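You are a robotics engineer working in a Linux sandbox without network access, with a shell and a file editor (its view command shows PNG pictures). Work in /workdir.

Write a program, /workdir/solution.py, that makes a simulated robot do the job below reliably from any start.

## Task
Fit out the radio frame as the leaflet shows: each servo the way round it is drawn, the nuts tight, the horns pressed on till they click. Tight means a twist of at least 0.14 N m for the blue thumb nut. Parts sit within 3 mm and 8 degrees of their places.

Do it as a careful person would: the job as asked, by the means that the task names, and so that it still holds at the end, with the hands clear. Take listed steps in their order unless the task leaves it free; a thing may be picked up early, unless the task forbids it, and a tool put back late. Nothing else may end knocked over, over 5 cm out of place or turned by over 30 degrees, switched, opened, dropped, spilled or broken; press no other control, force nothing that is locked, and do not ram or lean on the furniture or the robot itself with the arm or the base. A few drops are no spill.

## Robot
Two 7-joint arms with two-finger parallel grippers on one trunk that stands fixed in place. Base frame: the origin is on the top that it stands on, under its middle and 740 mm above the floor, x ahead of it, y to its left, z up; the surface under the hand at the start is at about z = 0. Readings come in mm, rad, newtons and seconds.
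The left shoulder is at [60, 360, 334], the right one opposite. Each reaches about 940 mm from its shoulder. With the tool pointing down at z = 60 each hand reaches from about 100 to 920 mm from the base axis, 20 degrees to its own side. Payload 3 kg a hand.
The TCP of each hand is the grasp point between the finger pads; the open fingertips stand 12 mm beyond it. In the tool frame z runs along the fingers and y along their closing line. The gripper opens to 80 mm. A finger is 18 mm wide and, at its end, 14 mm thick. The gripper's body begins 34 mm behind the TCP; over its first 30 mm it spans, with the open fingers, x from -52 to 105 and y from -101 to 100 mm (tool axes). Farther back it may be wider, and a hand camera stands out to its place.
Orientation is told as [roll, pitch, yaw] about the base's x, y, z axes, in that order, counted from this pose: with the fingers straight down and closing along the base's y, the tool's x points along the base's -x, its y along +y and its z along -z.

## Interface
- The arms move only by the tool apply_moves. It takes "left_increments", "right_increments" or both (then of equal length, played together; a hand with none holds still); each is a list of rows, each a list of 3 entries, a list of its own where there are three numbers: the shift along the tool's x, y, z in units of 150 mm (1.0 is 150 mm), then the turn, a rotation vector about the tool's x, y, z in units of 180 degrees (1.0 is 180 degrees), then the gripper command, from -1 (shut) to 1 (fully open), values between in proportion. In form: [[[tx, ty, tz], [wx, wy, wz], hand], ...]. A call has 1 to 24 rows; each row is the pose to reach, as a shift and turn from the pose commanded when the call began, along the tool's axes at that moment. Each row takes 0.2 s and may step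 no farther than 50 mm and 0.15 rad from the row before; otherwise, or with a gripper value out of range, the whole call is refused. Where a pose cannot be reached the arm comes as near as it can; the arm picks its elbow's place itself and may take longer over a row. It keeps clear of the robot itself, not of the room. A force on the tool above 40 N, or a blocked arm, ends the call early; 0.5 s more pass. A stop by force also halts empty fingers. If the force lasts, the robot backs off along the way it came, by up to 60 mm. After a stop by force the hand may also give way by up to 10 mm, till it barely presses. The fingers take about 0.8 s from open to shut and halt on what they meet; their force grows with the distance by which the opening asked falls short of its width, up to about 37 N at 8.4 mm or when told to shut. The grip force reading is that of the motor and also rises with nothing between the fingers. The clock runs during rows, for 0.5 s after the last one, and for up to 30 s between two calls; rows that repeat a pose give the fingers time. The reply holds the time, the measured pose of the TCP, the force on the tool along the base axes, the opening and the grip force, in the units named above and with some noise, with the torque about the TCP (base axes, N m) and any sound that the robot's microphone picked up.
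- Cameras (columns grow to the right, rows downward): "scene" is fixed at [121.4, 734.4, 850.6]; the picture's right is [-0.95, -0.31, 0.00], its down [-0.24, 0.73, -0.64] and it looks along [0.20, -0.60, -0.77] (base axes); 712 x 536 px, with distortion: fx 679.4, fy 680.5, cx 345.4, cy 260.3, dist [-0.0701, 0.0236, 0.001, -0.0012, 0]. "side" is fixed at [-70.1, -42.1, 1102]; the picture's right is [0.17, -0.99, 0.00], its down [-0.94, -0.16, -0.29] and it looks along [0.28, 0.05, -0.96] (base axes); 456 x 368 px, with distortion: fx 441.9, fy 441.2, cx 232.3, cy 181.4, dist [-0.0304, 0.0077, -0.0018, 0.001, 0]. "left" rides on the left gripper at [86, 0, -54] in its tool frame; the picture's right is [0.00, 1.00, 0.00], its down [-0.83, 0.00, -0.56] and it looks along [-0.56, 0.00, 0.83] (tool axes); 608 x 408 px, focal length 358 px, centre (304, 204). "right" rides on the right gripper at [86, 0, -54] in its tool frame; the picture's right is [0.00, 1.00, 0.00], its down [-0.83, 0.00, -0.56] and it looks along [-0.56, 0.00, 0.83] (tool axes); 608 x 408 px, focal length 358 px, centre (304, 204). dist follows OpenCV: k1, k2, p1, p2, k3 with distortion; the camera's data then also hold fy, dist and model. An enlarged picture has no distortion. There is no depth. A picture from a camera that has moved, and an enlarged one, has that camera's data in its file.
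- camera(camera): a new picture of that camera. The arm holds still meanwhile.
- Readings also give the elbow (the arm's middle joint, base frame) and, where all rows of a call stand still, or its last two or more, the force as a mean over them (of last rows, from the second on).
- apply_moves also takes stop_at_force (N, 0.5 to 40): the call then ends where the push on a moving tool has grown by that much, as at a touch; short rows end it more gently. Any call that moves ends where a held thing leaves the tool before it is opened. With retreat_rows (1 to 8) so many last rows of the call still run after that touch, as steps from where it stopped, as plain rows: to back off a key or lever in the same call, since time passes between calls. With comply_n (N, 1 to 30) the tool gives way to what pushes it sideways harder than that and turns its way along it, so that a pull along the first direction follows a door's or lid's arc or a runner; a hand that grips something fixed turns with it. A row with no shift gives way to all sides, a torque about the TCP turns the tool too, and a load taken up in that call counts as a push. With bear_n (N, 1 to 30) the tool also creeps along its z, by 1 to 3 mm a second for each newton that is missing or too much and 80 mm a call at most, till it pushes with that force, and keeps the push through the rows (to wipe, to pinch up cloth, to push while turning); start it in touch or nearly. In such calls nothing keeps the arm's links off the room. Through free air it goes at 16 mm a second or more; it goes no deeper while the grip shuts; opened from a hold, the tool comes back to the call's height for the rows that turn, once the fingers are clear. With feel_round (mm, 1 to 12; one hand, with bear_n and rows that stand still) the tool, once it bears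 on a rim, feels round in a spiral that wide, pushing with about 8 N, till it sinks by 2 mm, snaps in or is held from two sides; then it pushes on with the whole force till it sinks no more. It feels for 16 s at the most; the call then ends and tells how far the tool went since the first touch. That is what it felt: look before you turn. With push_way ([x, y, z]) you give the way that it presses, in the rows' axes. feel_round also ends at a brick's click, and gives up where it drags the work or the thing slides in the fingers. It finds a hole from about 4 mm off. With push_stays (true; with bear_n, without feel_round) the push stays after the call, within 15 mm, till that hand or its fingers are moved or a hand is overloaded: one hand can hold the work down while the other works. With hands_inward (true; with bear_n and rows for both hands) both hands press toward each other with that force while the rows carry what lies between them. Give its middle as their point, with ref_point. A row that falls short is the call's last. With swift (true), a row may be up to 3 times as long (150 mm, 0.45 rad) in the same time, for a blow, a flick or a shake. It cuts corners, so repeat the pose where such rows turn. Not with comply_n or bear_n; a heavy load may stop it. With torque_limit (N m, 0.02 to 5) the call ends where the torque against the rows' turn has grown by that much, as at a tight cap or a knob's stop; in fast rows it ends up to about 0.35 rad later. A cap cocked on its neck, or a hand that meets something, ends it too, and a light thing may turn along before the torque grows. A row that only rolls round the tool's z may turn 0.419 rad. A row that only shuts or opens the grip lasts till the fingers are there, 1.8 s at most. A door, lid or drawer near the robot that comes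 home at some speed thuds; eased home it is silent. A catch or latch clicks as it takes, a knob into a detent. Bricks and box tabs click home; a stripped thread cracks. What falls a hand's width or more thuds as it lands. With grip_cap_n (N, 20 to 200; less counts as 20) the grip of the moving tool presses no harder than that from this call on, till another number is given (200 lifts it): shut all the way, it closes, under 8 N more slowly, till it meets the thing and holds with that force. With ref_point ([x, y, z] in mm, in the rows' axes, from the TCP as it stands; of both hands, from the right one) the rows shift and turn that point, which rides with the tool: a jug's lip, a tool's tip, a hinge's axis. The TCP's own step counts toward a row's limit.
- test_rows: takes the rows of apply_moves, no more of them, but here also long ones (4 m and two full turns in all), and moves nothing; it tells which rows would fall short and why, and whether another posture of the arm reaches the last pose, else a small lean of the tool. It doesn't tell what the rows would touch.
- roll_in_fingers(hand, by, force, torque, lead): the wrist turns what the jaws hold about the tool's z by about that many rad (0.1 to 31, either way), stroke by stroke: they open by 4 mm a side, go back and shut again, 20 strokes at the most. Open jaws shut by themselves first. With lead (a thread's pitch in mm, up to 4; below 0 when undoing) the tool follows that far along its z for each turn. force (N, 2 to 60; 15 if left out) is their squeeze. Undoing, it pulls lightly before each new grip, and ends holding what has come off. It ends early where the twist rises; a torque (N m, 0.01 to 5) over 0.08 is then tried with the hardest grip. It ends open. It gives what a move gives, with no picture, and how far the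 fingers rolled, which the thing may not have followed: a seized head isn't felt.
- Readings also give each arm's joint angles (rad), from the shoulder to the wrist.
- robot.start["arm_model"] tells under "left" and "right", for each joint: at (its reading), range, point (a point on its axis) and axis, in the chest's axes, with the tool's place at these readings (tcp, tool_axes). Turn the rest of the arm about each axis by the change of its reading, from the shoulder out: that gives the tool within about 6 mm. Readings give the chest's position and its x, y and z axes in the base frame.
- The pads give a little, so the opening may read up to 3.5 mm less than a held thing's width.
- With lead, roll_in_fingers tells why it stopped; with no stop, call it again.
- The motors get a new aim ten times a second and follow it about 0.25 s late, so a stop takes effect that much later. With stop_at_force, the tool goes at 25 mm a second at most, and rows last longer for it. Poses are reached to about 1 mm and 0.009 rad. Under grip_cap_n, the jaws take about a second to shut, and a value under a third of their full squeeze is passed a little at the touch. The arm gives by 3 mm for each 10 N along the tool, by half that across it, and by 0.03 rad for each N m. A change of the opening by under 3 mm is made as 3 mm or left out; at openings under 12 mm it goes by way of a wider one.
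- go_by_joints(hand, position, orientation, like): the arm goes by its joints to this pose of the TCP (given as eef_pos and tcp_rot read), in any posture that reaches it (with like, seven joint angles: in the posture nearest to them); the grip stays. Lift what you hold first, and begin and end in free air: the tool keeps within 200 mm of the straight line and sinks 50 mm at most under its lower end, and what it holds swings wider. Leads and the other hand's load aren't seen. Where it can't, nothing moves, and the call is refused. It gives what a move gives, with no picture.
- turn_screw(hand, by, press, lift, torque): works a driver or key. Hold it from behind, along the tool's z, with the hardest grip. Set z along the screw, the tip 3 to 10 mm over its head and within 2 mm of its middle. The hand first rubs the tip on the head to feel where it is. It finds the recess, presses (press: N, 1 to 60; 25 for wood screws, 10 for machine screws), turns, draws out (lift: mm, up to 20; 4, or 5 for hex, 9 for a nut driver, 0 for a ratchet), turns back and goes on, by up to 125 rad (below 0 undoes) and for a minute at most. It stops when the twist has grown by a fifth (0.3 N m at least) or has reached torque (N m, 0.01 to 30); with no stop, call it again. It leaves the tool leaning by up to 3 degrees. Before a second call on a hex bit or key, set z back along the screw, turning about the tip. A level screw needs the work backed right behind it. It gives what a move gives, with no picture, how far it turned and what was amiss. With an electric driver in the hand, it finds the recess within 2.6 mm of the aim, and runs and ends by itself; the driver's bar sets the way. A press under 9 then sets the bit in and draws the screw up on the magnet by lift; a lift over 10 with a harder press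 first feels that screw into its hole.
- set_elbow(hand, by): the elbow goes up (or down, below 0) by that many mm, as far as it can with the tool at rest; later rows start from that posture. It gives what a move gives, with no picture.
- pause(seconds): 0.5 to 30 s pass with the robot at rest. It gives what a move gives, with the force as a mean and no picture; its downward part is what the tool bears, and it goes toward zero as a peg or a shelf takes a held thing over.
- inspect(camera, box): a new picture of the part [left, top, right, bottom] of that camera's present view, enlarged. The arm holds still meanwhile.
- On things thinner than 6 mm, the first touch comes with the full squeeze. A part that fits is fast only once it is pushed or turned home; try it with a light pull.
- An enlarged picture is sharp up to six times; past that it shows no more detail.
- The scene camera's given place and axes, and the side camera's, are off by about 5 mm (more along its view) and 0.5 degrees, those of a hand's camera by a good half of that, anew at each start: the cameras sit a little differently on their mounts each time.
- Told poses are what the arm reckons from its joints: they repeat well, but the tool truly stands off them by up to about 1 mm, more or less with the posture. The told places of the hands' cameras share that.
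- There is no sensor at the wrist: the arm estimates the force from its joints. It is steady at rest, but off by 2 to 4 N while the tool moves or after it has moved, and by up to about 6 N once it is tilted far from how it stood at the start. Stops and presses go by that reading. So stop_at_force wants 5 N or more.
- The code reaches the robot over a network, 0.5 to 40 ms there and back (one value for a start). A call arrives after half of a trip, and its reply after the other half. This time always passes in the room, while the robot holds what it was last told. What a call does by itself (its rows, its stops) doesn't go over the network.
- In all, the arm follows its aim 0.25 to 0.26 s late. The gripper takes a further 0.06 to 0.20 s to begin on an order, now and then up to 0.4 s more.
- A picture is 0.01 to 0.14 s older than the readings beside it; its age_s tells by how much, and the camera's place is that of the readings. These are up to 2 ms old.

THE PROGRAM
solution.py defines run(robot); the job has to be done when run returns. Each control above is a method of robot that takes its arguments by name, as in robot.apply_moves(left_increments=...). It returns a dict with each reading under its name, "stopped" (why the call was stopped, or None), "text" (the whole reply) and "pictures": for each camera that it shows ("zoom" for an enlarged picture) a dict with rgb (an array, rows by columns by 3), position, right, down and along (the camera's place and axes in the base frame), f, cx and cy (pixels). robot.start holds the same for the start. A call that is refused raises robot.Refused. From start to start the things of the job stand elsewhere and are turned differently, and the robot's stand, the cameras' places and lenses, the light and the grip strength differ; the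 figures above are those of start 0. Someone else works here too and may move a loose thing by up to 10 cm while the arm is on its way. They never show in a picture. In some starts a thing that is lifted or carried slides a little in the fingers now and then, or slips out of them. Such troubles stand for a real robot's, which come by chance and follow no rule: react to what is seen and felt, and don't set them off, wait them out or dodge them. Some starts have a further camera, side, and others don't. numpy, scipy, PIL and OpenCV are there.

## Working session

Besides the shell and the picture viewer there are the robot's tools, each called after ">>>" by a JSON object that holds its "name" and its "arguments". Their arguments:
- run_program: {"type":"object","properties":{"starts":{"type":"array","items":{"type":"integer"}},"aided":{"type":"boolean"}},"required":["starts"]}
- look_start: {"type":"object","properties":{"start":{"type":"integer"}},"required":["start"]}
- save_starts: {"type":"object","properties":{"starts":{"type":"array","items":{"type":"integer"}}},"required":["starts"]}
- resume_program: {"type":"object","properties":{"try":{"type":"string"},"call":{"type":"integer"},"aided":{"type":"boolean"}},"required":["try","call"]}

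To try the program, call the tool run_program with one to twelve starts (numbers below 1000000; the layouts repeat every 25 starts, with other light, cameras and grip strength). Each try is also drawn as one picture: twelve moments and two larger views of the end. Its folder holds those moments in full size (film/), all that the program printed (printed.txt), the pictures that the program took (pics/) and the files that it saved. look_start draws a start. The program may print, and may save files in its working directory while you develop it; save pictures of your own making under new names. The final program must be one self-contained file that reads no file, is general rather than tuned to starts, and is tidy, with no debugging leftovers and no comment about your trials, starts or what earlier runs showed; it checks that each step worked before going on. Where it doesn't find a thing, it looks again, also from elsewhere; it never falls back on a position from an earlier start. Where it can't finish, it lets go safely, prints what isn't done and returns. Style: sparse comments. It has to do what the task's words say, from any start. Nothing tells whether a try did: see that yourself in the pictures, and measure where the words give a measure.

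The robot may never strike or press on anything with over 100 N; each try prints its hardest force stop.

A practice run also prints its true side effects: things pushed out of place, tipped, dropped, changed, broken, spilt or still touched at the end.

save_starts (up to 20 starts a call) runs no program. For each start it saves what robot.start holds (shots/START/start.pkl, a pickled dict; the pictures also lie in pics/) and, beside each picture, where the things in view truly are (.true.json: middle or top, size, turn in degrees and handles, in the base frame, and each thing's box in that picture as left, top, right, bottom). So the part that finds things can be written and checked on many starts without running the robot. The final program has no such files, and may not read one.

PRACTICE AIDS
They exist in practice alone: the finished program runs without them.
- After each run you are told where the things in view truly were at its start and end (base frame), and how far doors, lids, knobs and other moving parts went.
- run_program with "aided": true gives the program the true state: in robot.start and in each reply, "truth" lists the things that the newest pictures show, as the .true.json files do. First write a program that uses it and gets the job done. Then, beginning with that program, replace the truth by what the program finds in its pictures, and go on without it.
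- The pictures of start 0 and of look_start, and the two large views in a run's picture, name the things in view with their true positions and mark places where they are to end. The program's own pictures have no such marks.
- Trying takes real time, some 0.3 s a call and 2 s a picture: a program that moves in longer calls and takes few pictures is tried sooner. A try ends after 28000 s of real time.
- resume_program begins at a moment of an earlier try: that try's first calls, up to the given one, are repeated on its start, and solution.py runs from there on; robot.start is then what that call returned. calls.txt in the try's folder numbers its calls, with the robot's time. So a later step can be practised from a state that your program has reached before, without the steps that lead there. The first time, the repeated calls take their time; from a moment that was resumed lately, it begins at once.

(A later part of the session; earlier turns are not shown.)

```bash
cd /workdir; sed -n 296,368p src/c_vision.py; cat src/e_rig.py
```

```text
FREE = (10, 10, 10, .3, .3, .3)
LEVEL = (10, 10, .02, 2e-4, 2e-4, .3)


def fit(shape, T, views, reaches=(2.5, 1.5, .8, .5), play=FREE, pivot=None, screens=()):
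    """Moves the shape onto the edges in the views; play is its freedom along and about the pivot's axes."""
    pivot = shift(*T[:3, 3]) if pivot is None else pivot
    local, d, stiffness = inv(pivot) @ T, np.zeros(6), np.diag(1 / np.square(play))
    for reach in reaches:
        points, across, offsets, weights = (np.concatenate(c) for c in zip(
            *(match_edges(shape, T, view, reach, screens) for view in views)))
        ok = np.isfinite(offsets)
        if ok.sum() < 8:
            break
        lever, across = carry(inv(pivot), points[ok]) - d[:3], across[ok] @ pivot[:3, :3]
        d += robust_step(np.c_[across, np.cross(lever, across)], offsets[ok], weights[ok], reach, stiffness, d)
        T = pivot @ twist(d) @ local
    return T


def edge_share(shape, T, view, screens=()):
    points, _, offsets, weights = match_edges(shape, T, view, .6, screens)
    if len(points) < 8:
        return 0.
    close = np.abs(np.nan_to_num(offsets, nan=9.)) < .22 + .5 * view.depth(points) / view.f
    return float(weights @ close / weights.sum())


def paint_share(shape, T, view, screens=()):
    points, numbers, weights = shape.colours(carry(inv(T), view.eye))
    points = carry(T, points)
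    weights = weights * view.sees(points, screens)
    rgb = sample(view.blurred(1.5), view.project(points))
    ink = ramp(rgb.sum(1) / (np.percentile(rgb.sum(1), 75) + 1), .85, .6)
    found = np.choose(numbers, [*tints(rgb).values(), ink])
    return float((weights @ found + 1e-3) / (weights.sum() + 1e-3))


def likeness(shape, T, views, screens=()):
    """How well the shape explains the views, from 0 to 1; several views may disagree a little on its place."""
    if len(views) == 1:
        return edge_share(shape, T, views[0], screens) * paint_share(shape, T, views[0], screens)
    nudged = [fit(shape, T, [view], (1, .6), (.5, .5, .05, 1e-4, 1e-4, 1e-4), pose(view.T[:3, :3], T[:3, 3]), screens)
              for view in views]
    return float(np.mean([likeness(shape, seen, [view], screens) * ramp(apart(seen, T)[0], 12, .3)
                          for seen, view in zip(nudged, views)]))


def sweep(shape, middle, poses, views, span, grain):
    """Slides the shape from each pose up to span mm over the views; returns (score, pose), best first."""
    centres = np.array([carry(T, middle) for T in poses])
    scores, lines = np.ones(len(poses)), []
    for view in views:
        scale = min(1., float(np.median(view.depth(centres))) / view.f / grain)
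        n = int(np.ceil(span * view.f * scale / np.median(view.depth(centres))))
        maps = np.pad(view.cues(scale), ((0, 0), (2 * n, 2 * n), (2 * n, 2 * n)), constant_values=.15)
        windows = np.lib.stride_tricks.sliding_window_view(maps, (2 * n + 1, 2 * n + 1), (1, 2))

        def gather(layers, points, weights):
            cells = np.rint((view.project(points) + .5) * scale - .5).astype(int) + n
            u, v = np.clip(cells, 0, np.array(windows.shape[2:0:-1]) - 1).T
            return np.tensordot(np.float32(weights / weights.sum()), windows[layers, v, u], 1) if len(u) else 1.

        moves = []
        for k, T in enumerate(poses):
            eye = carry(inv(T), view.eye)
            points, tangents, weights = (column[::2] for column in shape.contours(eye))
            way = view.project(carry(T, points + tangents)) - view.project(carry(T, points))
            layers = np.rint(np.arctan2(way[:, 1], way[:, 0]) * 8 / np.pi + 4).astype(int) % 8
            heat = gather(layers, carry(T, points), weights)
            points, numbers, weights = shape.colours(eye)
# ---------------------------------------------------------------- the robot

PARKED = np.array([0, -1.17, 0, 2.52, 0, 1.79, 0])
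FOLDED = np.array([0, -1.1, 0, 2.82, 0, 1.42, 0])
READY = np.array([0, -.6, 0, 2.65, 0, 1.09, 0])
JOINT_WEIGHTS = np.array([1, 1.5, 1, 1, .5, .5, .3])
NO_LOAD = np.zeros((0, 4))


def shortest_path(nodes, clear):
    """Joins the first posture to the second by way of the others, testing only the steps that matter."""
    length = norm((nodes[:, None] - nodes) * JOINT_WEIGHTS) + .25
    length[1, 1] = 0
    queue, reached = [(0., 0., [0])], set()
    while queue:
        _, gone, path = heapq.heappop(queue)
        last = path[-1]
        if last in reached or (last and not clear(*nodes[path[-2:]])):
            continue
        if last == 1:
            return nodes[path]
        reached.add(last)
        for k in set(range(len(nodes))) - reached:
            heapq.heappush(queue, (gone + length[last, k] + length[k, 1], gone + length[last, k], path + [k]))
    return None


class Rig:
    """Both arms and their cameras, with planned moves that keep clear of given solids."""

    def __init__(self, robot):
        self.robot, self.now = robot, robot.start
        chest = np.array(self.now['chest position'], float)
        self.arms = {hand: Arm(self.now['arm_model'][hand], chest) for hand in HANDS}
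        self.lens = {hand: self.now['pictures'][hand] for hand in HANDS}
        self.camera = {hand: inv(self.tool(hand)) @ camera_pose(self.lens[hand]) for hand in HANDS}
        self.aim = {hand: self.tool(hand) for hand in HANDS}
        self.white = {hand: np.ones(3) for hand in HANDS}
        self.opening = {hand: 80. for hand in HANDS}
        self.load = {hand: NO_LOAD for hand in HANDS}
        self.trail = {hand: [] for hand in HANDS}
        self.parked, self.raised_from = {hand: FOLDED for hand in HANDS}, {}
        self.active, self.sounds, self.chance = 'left', '', np.random.default_rng(0)
        self.body = [post(0, 0, 54, (0, 42)), block((-115, 69), (-26, 26), (72, 116)),
                     block((-200, 0), (-30, 30), (0, 900))]
        for x, y, z in (arm.shoulder for arm in self.arms.values()):
            self.body += [post(x, y, 80, (0, 25)), post(x, y, 68, (0, z)),
                          block((x - 155, x + 10), (y - 95, y + 95), (0, 110))]

    def call(self, name, **arguments):
        try:
            reply = getattr(self.robot, name)(**arguments)
        except self.robot.Refused as refusal:
            raise Trouble(f'{name} was refused: {refusal}') from None
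        if 'left_eef_pos' in reply:
            self.now = reply
        self.sounds += f" {reply.get('heard') or ''}".rstrip()
        return reply

    def tool(self, hand):
        R = Rotation.from_euler('xyz', self.now[hand + '_tcp_rot']).as_matrix()
        return pose(R, self.now[hand + '_eef_pos']) @ DOWN

    def joints(self, hand):
        return np.array(self.now[hand + '_joint angles'], float)

    def gap(self, hand):
        return self.now[hand + '_finger_gap']

    def force(self, hand):
        return np.array(self.now[hand + '_ft_force'], float)

    # -- planning

    def hand_spheres(self, hand):
        return np.vstack([PALM, finger_spheres(self.gap(hand)), self.load[hand]])

    def arm_gaps(self, hand, q, solids, twin_at):
        """For each posture, the links' clearance from the solids, and from the berth that the robot gives itself."""
        own, twin = self.arms[hand].sphere_centres(q), self.arms[other(hand)].sphere_centres(twin_at)
        wide = RADII + BERTHS

        def between(first, others):
            return (norm(own[:, first:, None] - others[:, None]) - wide[first:, None] - wide[:others.shape[1]]).min((1, 2))

        outer = clearance(own[:, 4:len(LINKS)], LINKS[4:, 5], solids + self.body) - 8
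        return outer, np.min([between(11, own[:, :5]) - 5, between(4, twin),
                              clearance(own[:, 9:], wide[9:] + 20, self.body[3:]),
                              clearance(own[:, 4:], RADII[4:] + 8, self.body[:3])], 0)

    def posture(self, hand, T, solids, near=None, pull=.12):
        """The least awkward clear posture for a pose, as (cost, joints), or None."""
        arm, best = self.arms[hand], (np.inf, None)
        q = arm.postures(T)
        strain = arm.strain(q)
        cost = strain + pull * norm(q - (self.joints(hand) if near is None else near))
        order = np.argsort(cost)
        order = order[strain[order] < 2.2]
        for some in (order[:1], order[1:25:2], order[25::3]):
            some = some[cost[some] < best[0] - .1]
            if len(some):
                outer, inner = self.arm_gaps(hand, q[some], solids, self.parked[other(hand)])
                total = np.where((outer > 10) & (inner > -20), cost[some] + 12 * ramp(inner, 35, -20) ** 2, np.inf)
                best = min(best, (total.min(), q[some[total.argmin()]]), key=lambda entry: entry[0])
        return None if best[1] is None else best

    def whole_gap(self, hand, q, solids, twin_at):
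        T, spheres = self.arms[hand].tool_poses(q), self.hand_spheres(hand)
        outer, inner = self.arm_gaps(hand, q, solids, twin_at)
        return np.minimum(clearance(spread(T, spheres), spheres[:, 3], solids + self.body), outer + 6), inner

    def choose_parking(self, solids):
        for hand, inward in zip(HANDS, (.2, .8)):
            lifts = [np.linspace(FOLDED, PARKED, 8) + turn * np.eye(7)[0] for turn in np.linspace(inward, -.5, 14)]
            self.parked[hand] = max(lifts, key=lambda q: min(self.whole_gap(hand, q, solids, PARKED)[0].min(), 12))[-1]

    def route(self, hand, goal, solids):
        """Postures that lead to the goal in straight, clear joint moves."""
        arm, start = self.arms[hand], self.joints(hand)

        def gaps(q):
            return np.transpose(self.whole_gap(hand, q, solids, self.joints(other(hand))))

        def clear(a, b):
            q = np.linspace(a, b, int(np.abs(a - b)[:6].max() / .03 + abs(a - b)[6] / .15) + 3)
            z = arm.tool_poses(q)[:, 2, 3]
            return z.min() > min(z[0], z[-1]) - 35 and np.all(gaps(q) > need)

        need = np.minimum(14, gaps(np.array([start, goal])).min(0) - 3)
        vias = [start + share * (goal - start) + rise * np.array([0, -1, 0, -.3, 0, 1.3, 0])
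                for share in (0, .25, .5, .75, 1) for rise in (.1, .25, .5)]
        vias += [np.r_[end[0], shape[1:6], end[6]] for end in (start, goal) for shape in (READY, FOLDED)]
        for q in np.linspace(start, goal, 7):
            T = arm.tool_poses(q)[0]
            T[2, 3] = max(T[2, 3], 200)
            vias += sorted(arm.postures(T, .1), key=lambda lifted: norm(lifted - q))[:1]
        vias += self.trail[hand][-10:]
        chance, ready = self.chance, np.r_[READY[:6], goal[6]]
        for extra, slack in ((0, 0), (40, 0), (100, 8), (100, 12)):
            need = need - (slack / 4, slack)
            vias += list(chance.dirichlet((1, 1, 1), extra) @ (start, goal, ready) + chance.normal(0, .3, (extra, 7)))
            nodes = np.clip(vias, arm.limits[:, 0] + .08, arm.limits[:, 1] - .08)
            nodes = nodes[arm.tool_poses(nodes)[:, 2, 3] < 450]
            path = shortest_path(np.vstack([start, goal, nodes[np.all(gaps(nodes) > need + 4, 1)]]), clear)
            if path is not None:
                return path
        raise Trouble(f'no clear way for the {hand} arm')

    # -- moving

    def hop(self, hand, a, b):
        """Goes from one posture to the next; what the robot refuses is done in halves, and at last by rows."""
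        T = self.arms[hand].tool_poses(b)[0]
        try:
            reply = self.call('go_by_joints', hand=hand, position=T[:3, 3].tolist(), like=b.tolist(),
                              orientation=Rotation.from_matrix((T @ DOWN)[:3, :3]).as_euler('xyz').tolist())
            self.aim[hand] = self.tool(hand) if reply['stopped'] else T
        except Trouble:
            if np.max(np.abs(b - a) * JOINT_WEIGHTS) > .3:
                self.hop(hand, a, (a + b) / 2)
                return self.hop(hand, (a + b) / 2, b)
            self.check_reach(hand, T)
            reply = self.line(hand, T)
        if reply['stopped']:
            raise Trouble(reply['stopped'])

    def follow(self, hand, goal, solids):
        if hand in self.raised_from:
            self.line(hand, self.raised_from.pop(hand), 40)
        path = self.route(hand, goal, solids)
        for first, last in zip(path, path[1:]):
            legs = np.linspace(first, last, int(np.abs(last - first)[:6].max() / 1.2) + 2)
            for a, b in zip(legs, legs[1:]):
                self.hop(hand, a, b)
                self.trail[hand].append(a)

    def park(self, hand, solids):
        T = self.arms[hand].tool_poses(self.parked[hand])[0]
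        if apart(T, self.tool(hand))[0] > 10:
            self.follow(hand, np.r_[self.parked[hand][0], FOLDED[1:]], solids)
            self.raised_from[hand] = self.aim[hand]
            self.line(hand, T, 40)

    def travel(self, hand, goal, solids):
        """Takes an arm to a posture, with the other one parked out of its way."""
        self.park(other(hand), solids)
        self.active = hand
        self.follow(hand, goal, solids)

    def increments(self, hand, steps):
        command = float(np.clip(self.opening[hand] / 40 - 1, -1, 1))
        return {hand + '_increments': [[(T[:3, 3] / 150).tolist(), (rotvec(T) / np.pi).tolist(), command] for T in steps]}

    def steps_to(self, hand, goal, stride):
        way = inv(self.aim[hand]) @ goal
        d = np.r_[way[:3, 3], rotvec(way)]
        n = int(np.clip(np.ceil(max(norm(d[:3]) / stride, norm(d[3:]) / .12)), 1, 24))
        return [twist(d * i / n) for i in range(1, n + 1)]

    def check_reach(self, hand, goal):
        if 'fall short' in self.call('test_rows', **self.increments(hand, self.steps_to(hand, goal, 20)))['text']:
            raise Trouble(f'the {hand} hand would fall short')

    def rows(self, hand, steps, **options):
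        """Plays poses given in the tool's present axes."""
        reply = self.call('apply_moves', **self.increments(hand, steps), **options)
        if reply['stopped'] and 'as far along' in reply['stopped']:
            way = steps[-1][:3, 3]
            share = carry(inv(self.aim[hand]), self.tool(hand)[:3, 3]) @ way / max(way @ way, 1e-6)
            self.aim[hand] = self.aim[hand] @ twist(share * np.r_[way, rotvec(steps[-1])])
        elif reply['stopped'] or 'bear_n' in options or 'comply_n' in options:
            self.aim[hand] = self.tool(hand)
        else:
            self.aim[hand] = self.aim[hand] @ steps[-1]
        return reply

    def line(self, hand, goal, stride=20., **options):
        return self.rows(hand, self.steps_to(hand, goal, stride), **options)

    def grip(self, hand, opening, **options):
        self.opening[hand] = opening
        self.rows(hand, [np.eye(4)] * 2, **options)
        return self.gap(hand)

    # -- seeing

    def look(self, hand, centre=None, width=None):
        """A picture from a hand's camera, enlarged to so many mm round a point if one is given."""
        tool = self.tool(hand)
        if centre is None:
            picture = self.call('camera', camera=hand)['pictures'][hand]
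        else:
            whole = View(self.lens[hand], tool, self.camera[hand])
            centre = np.array(centre, float)
            size = whole.size * np.clip(width * whole.f / whole.depth(centre) / whole.size[1], 1 / 6, 1)
            corner = np.clip(whole.project(centre) - size / 2, 0, whole.size - size)
            picture = self.call('inspect', camera=hand, box=np.r_[corner, corner + size].tolist())['pictures']['zoom']
        fingers = [solid.moved(tool) for solid in finger_solids(self.gap(hand))]
        return View(picture, tool, self.camera[hand], fingers, self.white[hand])
```

```bash
cd /workdir; cat src/f_bench.py
```

```text
# ---------------------------------------------------------------- finding things on the bench

FAR = 3000
SURE = .62
TABLE = block((-FAR, FAR), (-FAR, FAR), (-100, 0))
CLUTTER = block((-FAR, FAR), (-FAR, FAR), (-100, 70))
MAT = block((-140, 140), (-370, 370), (-30, 0))
BENCH_TOP = block((-340, 330), (-640, 660), (-30, 100))
PEG = [post(0, 0, 6, (-12, -.5))]
RACKS = [block((x - 5, x + 5), (-23, 23), (-12, -.5)) for x in (-55, 55)]
FRAME_SOLIDS = ([block((-x, x), y, (-40, 0)) for x, y in ((50, (-135, 180)), (41, (-172, 205)), (30, (205, 226)))]
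                + [block((-27, 27), (RECEIVER_AT - 17, RECEIVER_AT + 17), (0, 6)),
                   block((-40, 40), (BATTERY_AT - 21, BATTERY_AT + 21), (0, 8)), post(0, WEIGHT_AT, 16, (0, 8))]
                + [post(x, y, 3, (0, 24)) for x, y in STUDS])


def surroundings(x, right, left):
    """The wall on the right, the next table on the left and the shelf above, as room to keep out of."""
    return [block((-FAR, FAR), (-FAR, right), (0, FAR)), block((-FAR, FAR), (left, FAR), (0, 120)),
            block((x, FAR), (-FAR, FAR), (720, FAR))]


class Part:
    def __init__(self, kind, T, score):
        self.kind, self.T, self.score, self.seat = kind, T, score, None

    @property
    def centre(self):
        return self.kind.centre(self.T)

    def solids(self):
        return self.kind.shape.placed(self.T)


class Bench:
    """What is known of the things in front of the robot, and the looks that find it out."""

    def __init__(self, rig):
        self.rig = rig
        self.parts, self.stands, self.last_seen = [], [], []
        self.frame = self.mat = self.shaft_sides = None
        self.room = surroundings(305, -517, 520)
        self.leaflet = [block((450, FAR), (-FAR, FAR), (0, 130)), block((520, FAR), (-FAR, FAR), (0, 268))]
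        self.whim, self.visited, self.unlucky, self.frame_lost = 0., [], [], False

    def fixed(self, without=None):
        solids = [TABLE] + self.stands
        if self.frame is not None:
            solids += [MAT.moved(self.mat)] + [solid.moved(self.frame) for solid in FRAME_SOLIDS]
        return solids + [s for p in self.parts if p.seat is not None and p is not without for s in p.solids()]

    def loose(self, without=None):
        solids = self.room + self.leaflet + self.rig.body
        return solids + [s for p in self.parts if p.seat is None and p is not without for s in p.solids()]

    def bounds(self):
        """What the arms keep clear of on their way from place to place."""
        return [CLUTTER] + self.room + self.leaflet

    def screens(self, point, without=None, radius=90):
        return [s for s in self.fixed(without)[1:] + self.loose(without) if s.distance(point) < radius]

    def levels(self, point):
        inset = -MAT.moved(self.mat @ shift(z=15)).distance(np.r_[point[:2], MAT_TOP])
        return [0.] * int(inset < 14) + [MAT_TOP, STAND_TOP, FRAME_TOP] * int(inset > -5)

    def go(self, hand, q):
        self.visited = [(hand, self.rig.arms[hand].tool_poses(q)[0])]
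        self.rig.travel(hand, q, self.bounds())

    def misgivings(self, hand, T):
        """An extra cost that makes a new attempt differ from those that failed."""
        return self.whim * self.rig.chance.random() + sum(
            3 * ramp(np.dot(apart(T, failed), (1 / 40, 3)), 1, 0) for by, failed in self.unlucky if by == hand)

    def best_posture(self, choices):
        """Of (cost, hand, tool pose) choices the easiest one, as (hand, tool pose, joints)."""
        rig, best = self.rig, (np.inf,)
        choices = [(cost + .6 * (hand != rig.active) + self.misgivings(hand, T), hand, T) for cost, hand, T in choices]
        for cost, hand, T in sorted(choices, key=lambda choice: choice[0]):
            spheres = rig.hand_spheres(hand)
            if cost < best[0] and clearance(carry(T, spheres[:, :3]), spheres[:, 3], self.bounds() + rig.body) > 16:
                found = rig.posture(hand, T, self.bounds())
                if found and cost + found[0] < best[0]:
                    best = (cost + found[0], hand, T, found[1])
        if len(best) == 1:
            raise Trouble('no arm gets there')
        return best[1:]

    def vantage(self, point, distance, slants, hands=HANDS, yaws=range(0, 360, 30), unlike=(), without=None):
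        """Brings a camera to look at a point, at one of the slants from the vertical; returns its hand."""
        choices, screens = [], [s for s in self.screens(point, without, 300) if s.distance(point) > 12]
        for hand, yaw, slant, farther in itertools.product(hands, yaws, slants, (0, 60, 130)):
            T = turn_z(yaw * DEG) @ turn_y((CAMERA_SLANT - slant) * DEG) @ DOWN
            camera = T @ self.rig.camera[hand]
            eye = point - (distance + farther) * camera[:3, 2]
            apart_by = min([np.arccos(camera[:3, 2] @ view.T[:3, 2] - 1e-9) for view in unlike] + [np.pi]) / DEG
            if apart_by > 22:
                hidden = any(solid.hides(point[None], eye, 6)[0] for solid in screens)
                cost = .15 * slants.index(slant) + farther / 100 + 3 * hidden + 1.5 * ramp(apart_by, 45, 22)
                choices.append((cost, hand, shift(*eye - camera[:3, 3]) @ T))
        hand, _, q = self.best_posture(choices)
        self.go(hand, q)
        return hand

    # -- the mat, the frame and the leaflet

    def take_stock(self):
        views = self.persist(self.overview)
        for hand in HANDS:
            self.persist(self.calibrate, hand)
            for view in views[hand]:
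                view.T = view.tool @ self.rig.camera[hand]
        self.spot_mat(views['left'] + views['right'], self.frame)
        self.persist(self.read_leaflet)
        self.search(KIT)

    def persist(self, step, *arguments):
        """Tries a look again, from other places, if it fails."""
        for whim in (0., 1., 2., 3.):
            self.whim = whim
            try:
                return step(*arguments)
            except Trouble as trouble:
                reason = trouble
            finally:
                self.whim = 0.
        raise reason

    def overview(self):
        rig, views = self.rig, {}
        for hand, side in (('right', -1), ('left', 1)):
            views[hand] = [rig.look(self.vantage(np.array([310., side * y, 0]), 430, (0, 12, 24), [hand],
                                                 range(-60, 61, 30))) for y in (310, 70)]
            white = np.float32(white_of(views[hand]))
            rig.white[hand] = rig.white[hand] * white
            for view in views[hand]:
                view.rgb, view.cache = view.rgb / white, {}
        frame = self.spot_frame(views['left'] + views['right'])
        self.spot_mat(views['left'] + views['right'], frame)
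        x, y = self.mat[:2, 3]
        self.frame, self.room = frame, surroundings(x + 15, y - 665, y + 665)
        self.leaflet = [solid.moved(shift(x - 300)) for solid in self.leaflet]
        rig.choose_parking(self.bounds())
        return views

    def spot_mat(self, views, frame):
        mats = [T for T in footprint(views, 'green', MAT_TOP) if apart(T, frame)[0] < 250]
        if not mats:
            raise Trouble('the mat is not to be seen')
        self.mat = mats[0] @ turn_z(np.pi * (mats[0][0, 0] < 0))

    def spot_frame(self, views):
        found = []
        for patch, way in itertools.product(footprint(views, 'wood', FRAME_TOP), (0, np.pi)):
            T = patch @ turn_z(way) @ shift(y=-27)
            view = max(views, key=lambda v: v.sees(carry(T, FRAME.edges[:, :3])).sum())
            poses = [T @ turn_z(angle * DEG) for angle in range(-8, 9, 2)]
            T = fit(FRAME, sweep(FRAME, np.zeros(3), poses, [view], 130, 3.)[0][1], [view], (6, 4, 2, 1.5), LEVEL)
            found.append((edge_share(FRAME, T, view), T))
        share, T = max(found, key=lambda entry: entry[0], default=(0, None))
        if share < .45:
            raise Trouble('the radio frame is not to be seen')
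        return T

    def move_frame(self, T):
        for part in self.parts:
            if part.seat is not None:
                part.T = T @ inv(self.frame) @ part.T
        self.frame = T

    def find_frame(self):
        self.move_frame(self.spot_frame([self.rig.look(self.vantage(self.frame[:3, 3], 400, (0, 12, 24)))]))
        self.frame_lost = False

    def track_frame(self, views, screens=()):
        """Follows a small slide of the frame; returns its pose as this camera sees it."""
        screens = [*screens, *(s for p in self.parts if p.seat is not None for s in p.solids())]

        def from_start(slide, reaches):
            T = fit(FRAME, self.frame @ slide, views, reaches, LEVEL, screens=screens)
            seen = fit(FRAME, T, views, (1, .8, .6), (1, 1, .3, .002, .002, .002), screens=screens)
            return edge_share(FRAME, seen, views[0], screens) - .01 * apart(T, self.frame)[0], T, seen

        fits = [from_start(shift(), (1.5, 1))]
        if fits[0][0] < .85:
            fits += [from_start(shift(x, y), (4, 3, 2, 1)) for x in (-4, 0, 4) for y in (-4, 0, 4)]
        share, T, seen = max(fits, key=lambda entry: entry[0])
        if share < .55:
            self.frame_lost = True
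            raise Trouble('the radio frame has moved')
        self.move_frame(shift(*T[:2, 3], FRAME_TOP) @ turn_z(heading(T)))
        return seen

    def calibrate(self, hand):
        rig, views = self.rig, []
        shoulder = rig.arms[hand].shoulder
        point = min(carry(self.frame, np.outer(np.arange(-80, 141, 20), Y)),
                    key=lambda p: abs(norm((p - shoulder)[:2]) - 430))
        outward = np.arctan2(*(point - shoulder)[1::-1]) / DEG
        for yaw, slant in ((-90, 24), (0, 0), (0, 24), (0, 44), (90, 24)):
            self.vantage(point, 190, (slant, slant - 8, slant + 8), [hand], outward + yaw + np.array([0, -10, 10]))
            views.append(rig.look(hand))
        start = fit(FRAME, self.frame, views, (12, 8), LEVEL)
        mount, T = calibrate(FRAME, start, views, (14, 12, 10, 8, 8, 6, 5, 4, 3, 2, 1.5, 1, .8))
        if min(edge_share(FRAME, fit(FRAME, T, [view], (1,), LEVEL), view) for view in views) < .7:
            raise Trouble('the radio frame does not look as it should')
        rig.camera[hand], self.frame = mount, shift(*T[:2, 3], FRAME_TOP) @ turn_z(heading(T))

    def read_leaflet(self):
        """Finds the leaflet behind the mat, and from its plan view on which side each servo's shaft goes."""
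        behind = self.mat @ shift(170, 0, -MAT_TOP)
        hand = self.vantage(carry(behind @ SHEET, (110, 0, 0)), 440, (44, 52, 36), yaws=(0, -15, 15))
        view = self.rig.look(hand)
        poses = [behind @ shift(0, y) @ turn_z(yaw * DEG) @ SHEET for y in range(-160, 161, 40) for yaw in range(-6, 7, 2)]
        fits = [fit(LEAFLET, T, [view], (10, 6, 4, 2), LEVEL)
                for _, T in sweep(LEAFLET, 150 * X, poses, [view], 50, 2.5)[:4]]
        sheet = max(fits, key=lambda T: edge_share(LEAFLET, T, view))
        self.shaft_sides = shaft_sides(self.rig.look(hand, carry(sheet, PLAN_AT), 95), sheet)
        self.leaflet = [block((-2, 299), (-212, 212), (-130, 2)).moved(sheet)]

    # -- the loose parts

    def missing(self, kinds, score=0.):
        return [kind for kind in kinds if sum(p.kind is kind and p.score > score for p in self.parts) < KIT[kind]]

    def note(self, new):
        """Lists a part, unless a likelier one is known to be there; tells whether it did."""
        rivals = [p for p in self.parts if norm((p.centre - new.centre) * (1, 1, .4)) < 16
                  and (p.kind is new.kind or p.seat is None)]
        if all(p.score < new.score for p in rivals):
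            self.parts = [p for p in self.parts if p not in rivals] + [new]
        return new in self.parts

    def forget(self, part):
        self.parts.remove(part)
        self.last_seen = [np.r_[part.centre[:2], MAT_TOP]]

    def search(self, kinds):
        """Looks over the bench, and again from elsewhere, until all parts of these kinds are found."""
        near = carry(self.mat, [(-10, -300, 0), (0, -60, 0), (-110, 130, 0), (-10, 340, 0)])
        far = carry(self.mat, [(-120, 520, 0), (120, 520, 0), (-190, 0, 0), (110, -480, 0), (-110, -480, 0)])
        here = self.last_seen[0] if self.last_seen else self.rig.tool(self.rig.active)[:3, 3]
        near, far = (sorted(spots, key=lambda spot: norm(spot - here)) for spots in (near, far))
        looks = ([(spot, 330, (0, 12, 24), True) for spot in self.last_seen]
                 + [(spot, 420, (0, 12, 24), bool(self.last_seen)) for spot in near + far]
                 + [(spot, 330, (34, 44, 24), True) for spot in self.last_seen + near + far])
        self.last_seen = []
        for spot, distance, slants, thorough in looks:
            if not self.missing(kinds):
                return
            with suppress(Trouble):
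                self.scan(self.vantage(spot, distance, slants), distance, thorough)

    def scan(self, hand, distance, thorough):
        """Takes one look, and a closer one at each spot that has the colour of a missing part."""
        def known():
            return [solid for part in self.parts if part.score > SURE for solid in part.solids()]

        whole = self.rig.look(hand)
        frame = [solid.moved(self.frame) for solid in FRAME_SOLIDS]
        blobs = whole.blobs(distance, self.rig.body + self.leaflet + known() + ([] if thorough else frame))
        for clue in ('red', 'blue', 'yellow', 'white', 'lime', 'black'):
            kinds, misses = [kind for kind in KIT if clue in kind.clues], 0
            size = max(kind.radius for kind in kinds)
            for uv in blobs[clue]:
                spot = whole.on_level(uv, FRAME_TOP + 10)
                if min(solid.distance(spot) for solid in frame) > 11:
                    spot = whole.on_level(uv, 22)
                if misses > 2 + 2 * thorough + 2 * (clue == 'black') or not self.missing(kinds, SURE):
                    break
                if (BENCH_TOP.moved(self.mat).distance(spot) > 0 or not whole.inside(uv, 8)
                        or whole.covered(uv[None], known(), 5.)[0]):
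                    continue
                view = self.rig.look(hand, spot, 3.2 * size)
                view.screens += [solid for solid in known() if solid.distance(spot) < 2 * size + 30]
                found = [Part(kind, *kind.recognise([view], spot, max(kind.radius, 16), self.levels(spot), (), tumbled))
                         for kind in kinds for tumbled in {False, thorough}]
                part = max(found, key=lambda part: part.score)
                shown = view.sees(carry(part.T, part.kind.skin[:, :3])).mean()
                part.score *= min(shown + (.4 if thorough else .1), 1) ** 2
                misses += not (part.score > (.45 if thorough else .55) and self.note(part))

    def measure(self, part):
        """Fixes a part's pose from two sides."""
        kind, views = part.kind, []
        for _ in range(2):
            hand = self.vantage(part.centre, max(195, 160 + kind.radius), (34, 44, 24, 10, 55), unlike=views, without=part)
            views.append(self.rig.look(hand, part.centre, 2 * kind.radius + 36))
        levels, screens = self.levels(part.centre), self.screens(part.centre, part)
        T, score = kind.recognise(views, part.centre, 20, levels, screens)
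        if score < .62:
            T, score = max((T, score), kind.recognise(views, part.centre, 20, levels, screens, True),
                           key=lambda entry: entry[1])
        alone = [likeness(kind.shape, fit(kind.shape, T, [view], play=LEVEL, screens=screens), [view], screens)
                 for view in views]
        if score < .45 or min(alone) < .3:
            self.forget(part)
            raise Trouble(f'the {kind.name} is not where it was')
        part.T, part.score = T, 1.
        if abs(kind.bottom(T) - STAND_TOP) < .5:
            under = shift(*part.centre[:2], STAND_TOP) @ turn_z(heading(T))
            self.stands += [solid.moved(under) for solid in (PEG if kind.round else RACKS)]


def shaft_sides(view, sheet):
    """Reads the plan view: its nuts give the scale, its battery the nose, and its horns the shafts."""
    x, y = np.meshgrid(np.arange(-30, 30, .25), np.arange(-55, 55, .25), indexing='ij')
    grid = np.stack([x, y, 0 * x], -1) + PLAN_AT

    def colour(points):
        return sample(view.blurred(1), view.project(carry(sheet, points)))

    picture = colour(grid)
    paper = np.median(picture.reshape(-1, 3), 0)
    hue, saturation = hue_and_saturation(picture * paper.mean() / paper)
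    blue = np.uint8((np.abs(hue) > 145 * DEG) & (saturation > .15))
    count, _, stats, middles = cv2.connectedComponentsWithStats(cv2.morphologyEx(blue, cv2.MORPH_CLOSE, np.ones((3, 3))))
    largest = 1 + np.argsort(-stats[1:, cv2.CC_STAT_AREA])[:4]
    if count < 5 or stats[largest, cv2.CC_STAT_AREA].min() < 50:
        raise Trouble('the plan on the leaflet is not to be seen')
    nuts = grid[0, 0] + .25 * np.c_[middles[largest, ::-1], np.zeros(4)]
    middle = nuts.mean(0)
    scale = np.abs(nuts - middle).mean(0) / (*STUDS[-1], 1)

    def drawn(x, y):
        return colour(middle + scale * (np.array([x, y, 0]) + 3 * rot(2, np.arange(6))[:, :, 0])).mean(0)

    greenness = [end[1] / end[0] for end in (drawn(0, BATTERY_AT), drawn(0, -BATTERY_AT))]
    nose = 1 if greenness[0] > greenness[1] else -1
    light = {y: np.log(drawn(16 * nose, y * nose).sum() / drawn(-16 * nose, y * nose).sum()) for y in SLOTS}
    if abs(scale[0] / scale[1] - 1) > .2 or min(map(abs, light.values())) < .3:
        raise Trouble('the plan on the leaflet cannot be read')
    return {y: int(np.sign(value)) for y, value in light.items()}
```

```bash
cd /workdir; cat src/g_plan.py
```

```text
# ---------------------------------------------------------------- planning how to move a part

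SPARE = 9.
CRUISE = 90.
MOVE_COST = 3.


def upright(tool):
    """Axes with y along the tool's closing line and z as nearly upward as can be."""
    z = unit(UP - tool[2, 1] * tool[:3, 1])
    return np.column_stack([np.cross(tool[:3, 1], z), tool[:3, 1], z])


def headroom(tool, low):
    """The shift that lifts a tool, square to its closing line, from a low point to above the clutter."""
    way = upright(tool)[:, 2]
    return shift(*way * max(32., CRUISE - low) / way[2])


def crowding(tools, width, fixed, loose, stroke=SPARE, berth=3.):
    """The cost of coming down to each tool pose past the solids; infinite where the hand would touch."""
    spheres = np.vstack([PALM + (0, 0, 0, berth), finger_spheres(width, stroke)])
    centres, cost = spread(tools, spheres), np.zeros(len(tools))
    for rise in (0, 14, 32, 55):
        alive = np.flatnonzero(np.isfinite(cost))
        if len(alive):
            lifted = centres[alive] + rise * UP
            tight, wide = clearance(lifted, spheres[:, 3], fixed, 4.), clearance(lifted, spheres[:, 3], loose, 14.)
            cost[alive] = np.maximum(cost[alive], np.where(
                (tight > .6) & (wide > 2.5), .4 * ramp(tight, 4, 0) + ramp(wide, 14, 2), np.inf))
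    return cost


def grasp_costs(kind, T, fixed, loose, fine=False, among=True):
    """What each grasp of a part costs in a pose, by the hand's tilt and the room that it has."""
    nod, roll, plumb = np.moveaxis(T[2, :3] @ kind.grasps[..., :3, :3], -1, 0)
    tilt = np.arccos(np.clip(-plumb, -1, 1))
    usable = among & (tilt < 77 * DEG) & (nod > (-.3 if fine else -.72)) & (np.abs(roll) < (.1 if fine else .52))
    costs = np.where(usable, kind.costs / 2 + (tilt / (45 * DEG)) ** 2 * (3 if fine else .8) + fine * tilt, np.inf)
    for width in np.unique(kind.widths):
        chosen = usable & (kind.widths == width)
        costs[chosen] += crowding(T @ kind.grasps[chosen], width, fixed, loose)
    return costs


class Stop:
    """A pose at which a part may be taken or left; until it is screened, its costs leave out what stands round it."""

    def __init__(self, bench, part, T, costs=0., extra=0., fine=False):
        self.bench, self.part, self.kind, self.T, self.fine = bench, part, part.kind, T, fine
        self.costs, self.extra, self.screened = costs + extra, extra, False

    def screen(self):
        self.costs = self.extra + grasp_costs(self.kind, self.T, self.bench.fixed(self.part), self.bench.loose(self.part),
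                                              self.fine, np.isfinite(self.costs))
        self.screened = True
        return self

    def reach(self, hand, grasp):
        """The easiest way for a hand to make this grasp here, as (cost, tool pose, posture above it)."""
        rig, bounds, best = self.bench.rig, self.bench.bounds(), (np.inf, None, None)
        for turn in np.argsort(self.costs[:, grasp]):
            if self.costs[turn, grasp] >= best[0]:
                break
            tool = self.T @ self.kind.grasps[turn, grasp]
            down = rig.posture(hand, tool, [solid.moved(shift(z=-18)) for solid in bounds[:1]] + bounds[1:], READY, .05)
            low = min(self.kind.bottom(self.T), tool[2, 3] - 20)
            lifted = headroom(tool, low) @ tool
            above = down and rig.posture(hand, lifted, bounds, down[1], 1.5)
            if above and np.abs(above[1] - down[1]).max() < .55:
                cost = self.costs[turn, grasp] + max(down[0], above[0] - 1) + self.bench.misgivings(hand, lifted)
                best = min(best, (cost, tool, above[1]), key=lambda entry: entry[0])
        return best


def staging_stops(bench, part):
    """Poses on free ground in which a part may be put down to be taken anew."""
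    kind, solids = part.kind, bench.fixed(part)[1:] + bench.loose(part)
    solids = [solid for solid in solids if solid.T[2, 3] + solid.half[2] > MAT_TOP + 1]
    a, b = MAT.half[:2] - kind.radius - 8
    spots = carry(bench.mat, [(x, y, 0) for x in (-a, -a / 3, a / 3, a) for y in (-b, -250, -140, 0, 140, 250, b)])
    room = clearance(spots[:, None] + 12 * UP, np.array([kind.radius]), solids)
    reach = np.array([norm((spots - arm.shoulder)[:, :2]) for arm in bench.rig.arms.values()])
    extras = .3 * ramp(room, 60, 10) + np.abs(reach - 520).min(0) / 1000
    ups = [(up, .4 * (up[2] < 1)) for up in kind.distinct(kind.ups)]
    sides, uprightness = [up for up, _ in ups if up[2] == 0], kind.uprightness(part.T)
    # Let go at a slight lean, a part sinks onto its foot or its side by itself.
    if uprightness < .7:
        ups += [(unit(Z + (.27 if kind is SERVO else .57) * side), 1.5) for side in sides]
    if uprightness < -.7:
        ups += [(unit(side - .26 * Z), 1.5) for side in sides]
    stops = []
    for up, cost in ups:
        poses = [kind.tidy(shift(z=-kind.bottom(T)) @ T) for T in kind.attitudes(np.zeros(3), [up], 8)]
        costs = np.float32(grasp_costs(kind, poses[0], [TABLE], []))
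        stops += [Stop(bench, part, shift(*spot) @ T, costs, extra + cost)
                  for spot, extra in zip(spots[room > 12], extras[room > 12]) for T in poses]
    return stops


def cheapest_chain(costs, most):
    """The cheapest moves (from, to, column) that lead from row 0 of the costs to row 1."""
    arrival, trail, best = np.r_[0, np.full(len(costs) - 1, np.inf)].astype(np.float32), [], (np.inf, 0)
    while len(trail) < most and arrival.min() + MOVE_COST + costs[1].min() < best[0]:
        taken = arrival[:, None] + costs
        left = taken.min(0) + costs
        trail.append((taken, left))
        arrival = left.min(1) + MOVE_COST
        best = min(best, (arrival[1], len(trail)))
        arrival[:2] = np.inf
    chain, end = [], 1
    for taken, left in trail[:best[1]][::-1]:
        column = left[end].argmin()
        chain.insert(0, (taken[:, column].argmin(), end, column))
        end = chain[0][0]
    return best[0], chain


class Move:
    """One pick and place: the hand, its grasp, and tool pose and posture at both ends."""

    def __init__(self, cost, hand, grasp, take, leave, stop):
        self.cost, self.hand, self.grasp, self.target, self.final = cost, hand, grasp, stop.T, stop.fine
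        self.width = stop.kind.widths[grasp]
        (self.take_tool, self.take_posture), (self.leave_tool, self.leave_posture) = take, leave


def plan(bench, part, seat, most=5):
    """The first move of the cheapest way from a part's pose to its seat, or None.

    Costs start as guesses; only those on the chain that is cheapest so far are worked out.
    """
    def guess(stop):
        return np.tile(stop.costs.min(0), 2) + .5 + bench.whim / 2

    stops = [Stop(bench, part, part.T).screen(), Stop(bench, part, bench.frame @ seat, fine=True).screen()]
    stops += staging_stops(bench, part) if most > 1 else []
    count, known = len(part.kind.widths), {}
    costs = np.float32([guess(stop) for stop in stops])
    guessed, ceiling = np.ones(costs.shape, bool), costs + 3.5
    turned = part.kind.grasps[0, :, :3, :3].reshape(count, 9)
    for _ in range(3000):
        total, chain = cheapest_chain(costs, most)
        if not chain:
            return None
        doubtful = [(row, column) for *rows, column in chain for row in rows if guessed[row, column]]
        if not doubtful:
            start, end, column = chain[0]
            return Move(total, HANDS[column // count], column % count, known[start, column], known[end, column], stops[end])
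        unscreened = {row for row, _ in doubtful if not stops[row].screened}
        for row in unscreened:
            costs[row] = guess(stops[row].screen())
            ceiling[row] = costs[row] + 3.5
        for row, column in [] if unscreened else doubtful:
            side, grasp = divmod(column, count)
            cost, *known[row, column] = stops[row].reach(HANDS[side], grasp)
            alike = np.flatnonzero(turned @ turned[grasp] > 2.9) + side * count
            alike = alike[guessed[row, alike]]
            costs[row, alike] = np.minimum(costs[row, alike] + np.clip(cost - costs[row, column], 0, 2), ceiling[row, alike])
            costs[row, column], guessed[row, column] = cost, False
        costs[[not stop.screened for stop in stops]] += .01
    return None


def way_out(bench, part, move):
    """A move that puts a held part down on free ground instead."""
    best = (np.inf, None)
    for stop in sorted(staging_stops(bench, part), key=lambda stop: stop.costs[:, move.grasp].min()):
        if stop.costs[:, move.grasp].min() + .4 < best[0]:
            cost, *leave = stop.screen().reach(move.hand, move.grasp)
            if cost < best[0]:
                best = (cost, Move(cost, move.hand, move.grasp, leave, leave, stop))
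    take = (move.take_tool, move.take_posture)
    return best[1] or Move(0, move.hand, move.grasp, take, take, Stop(bench, part, part.T))
```

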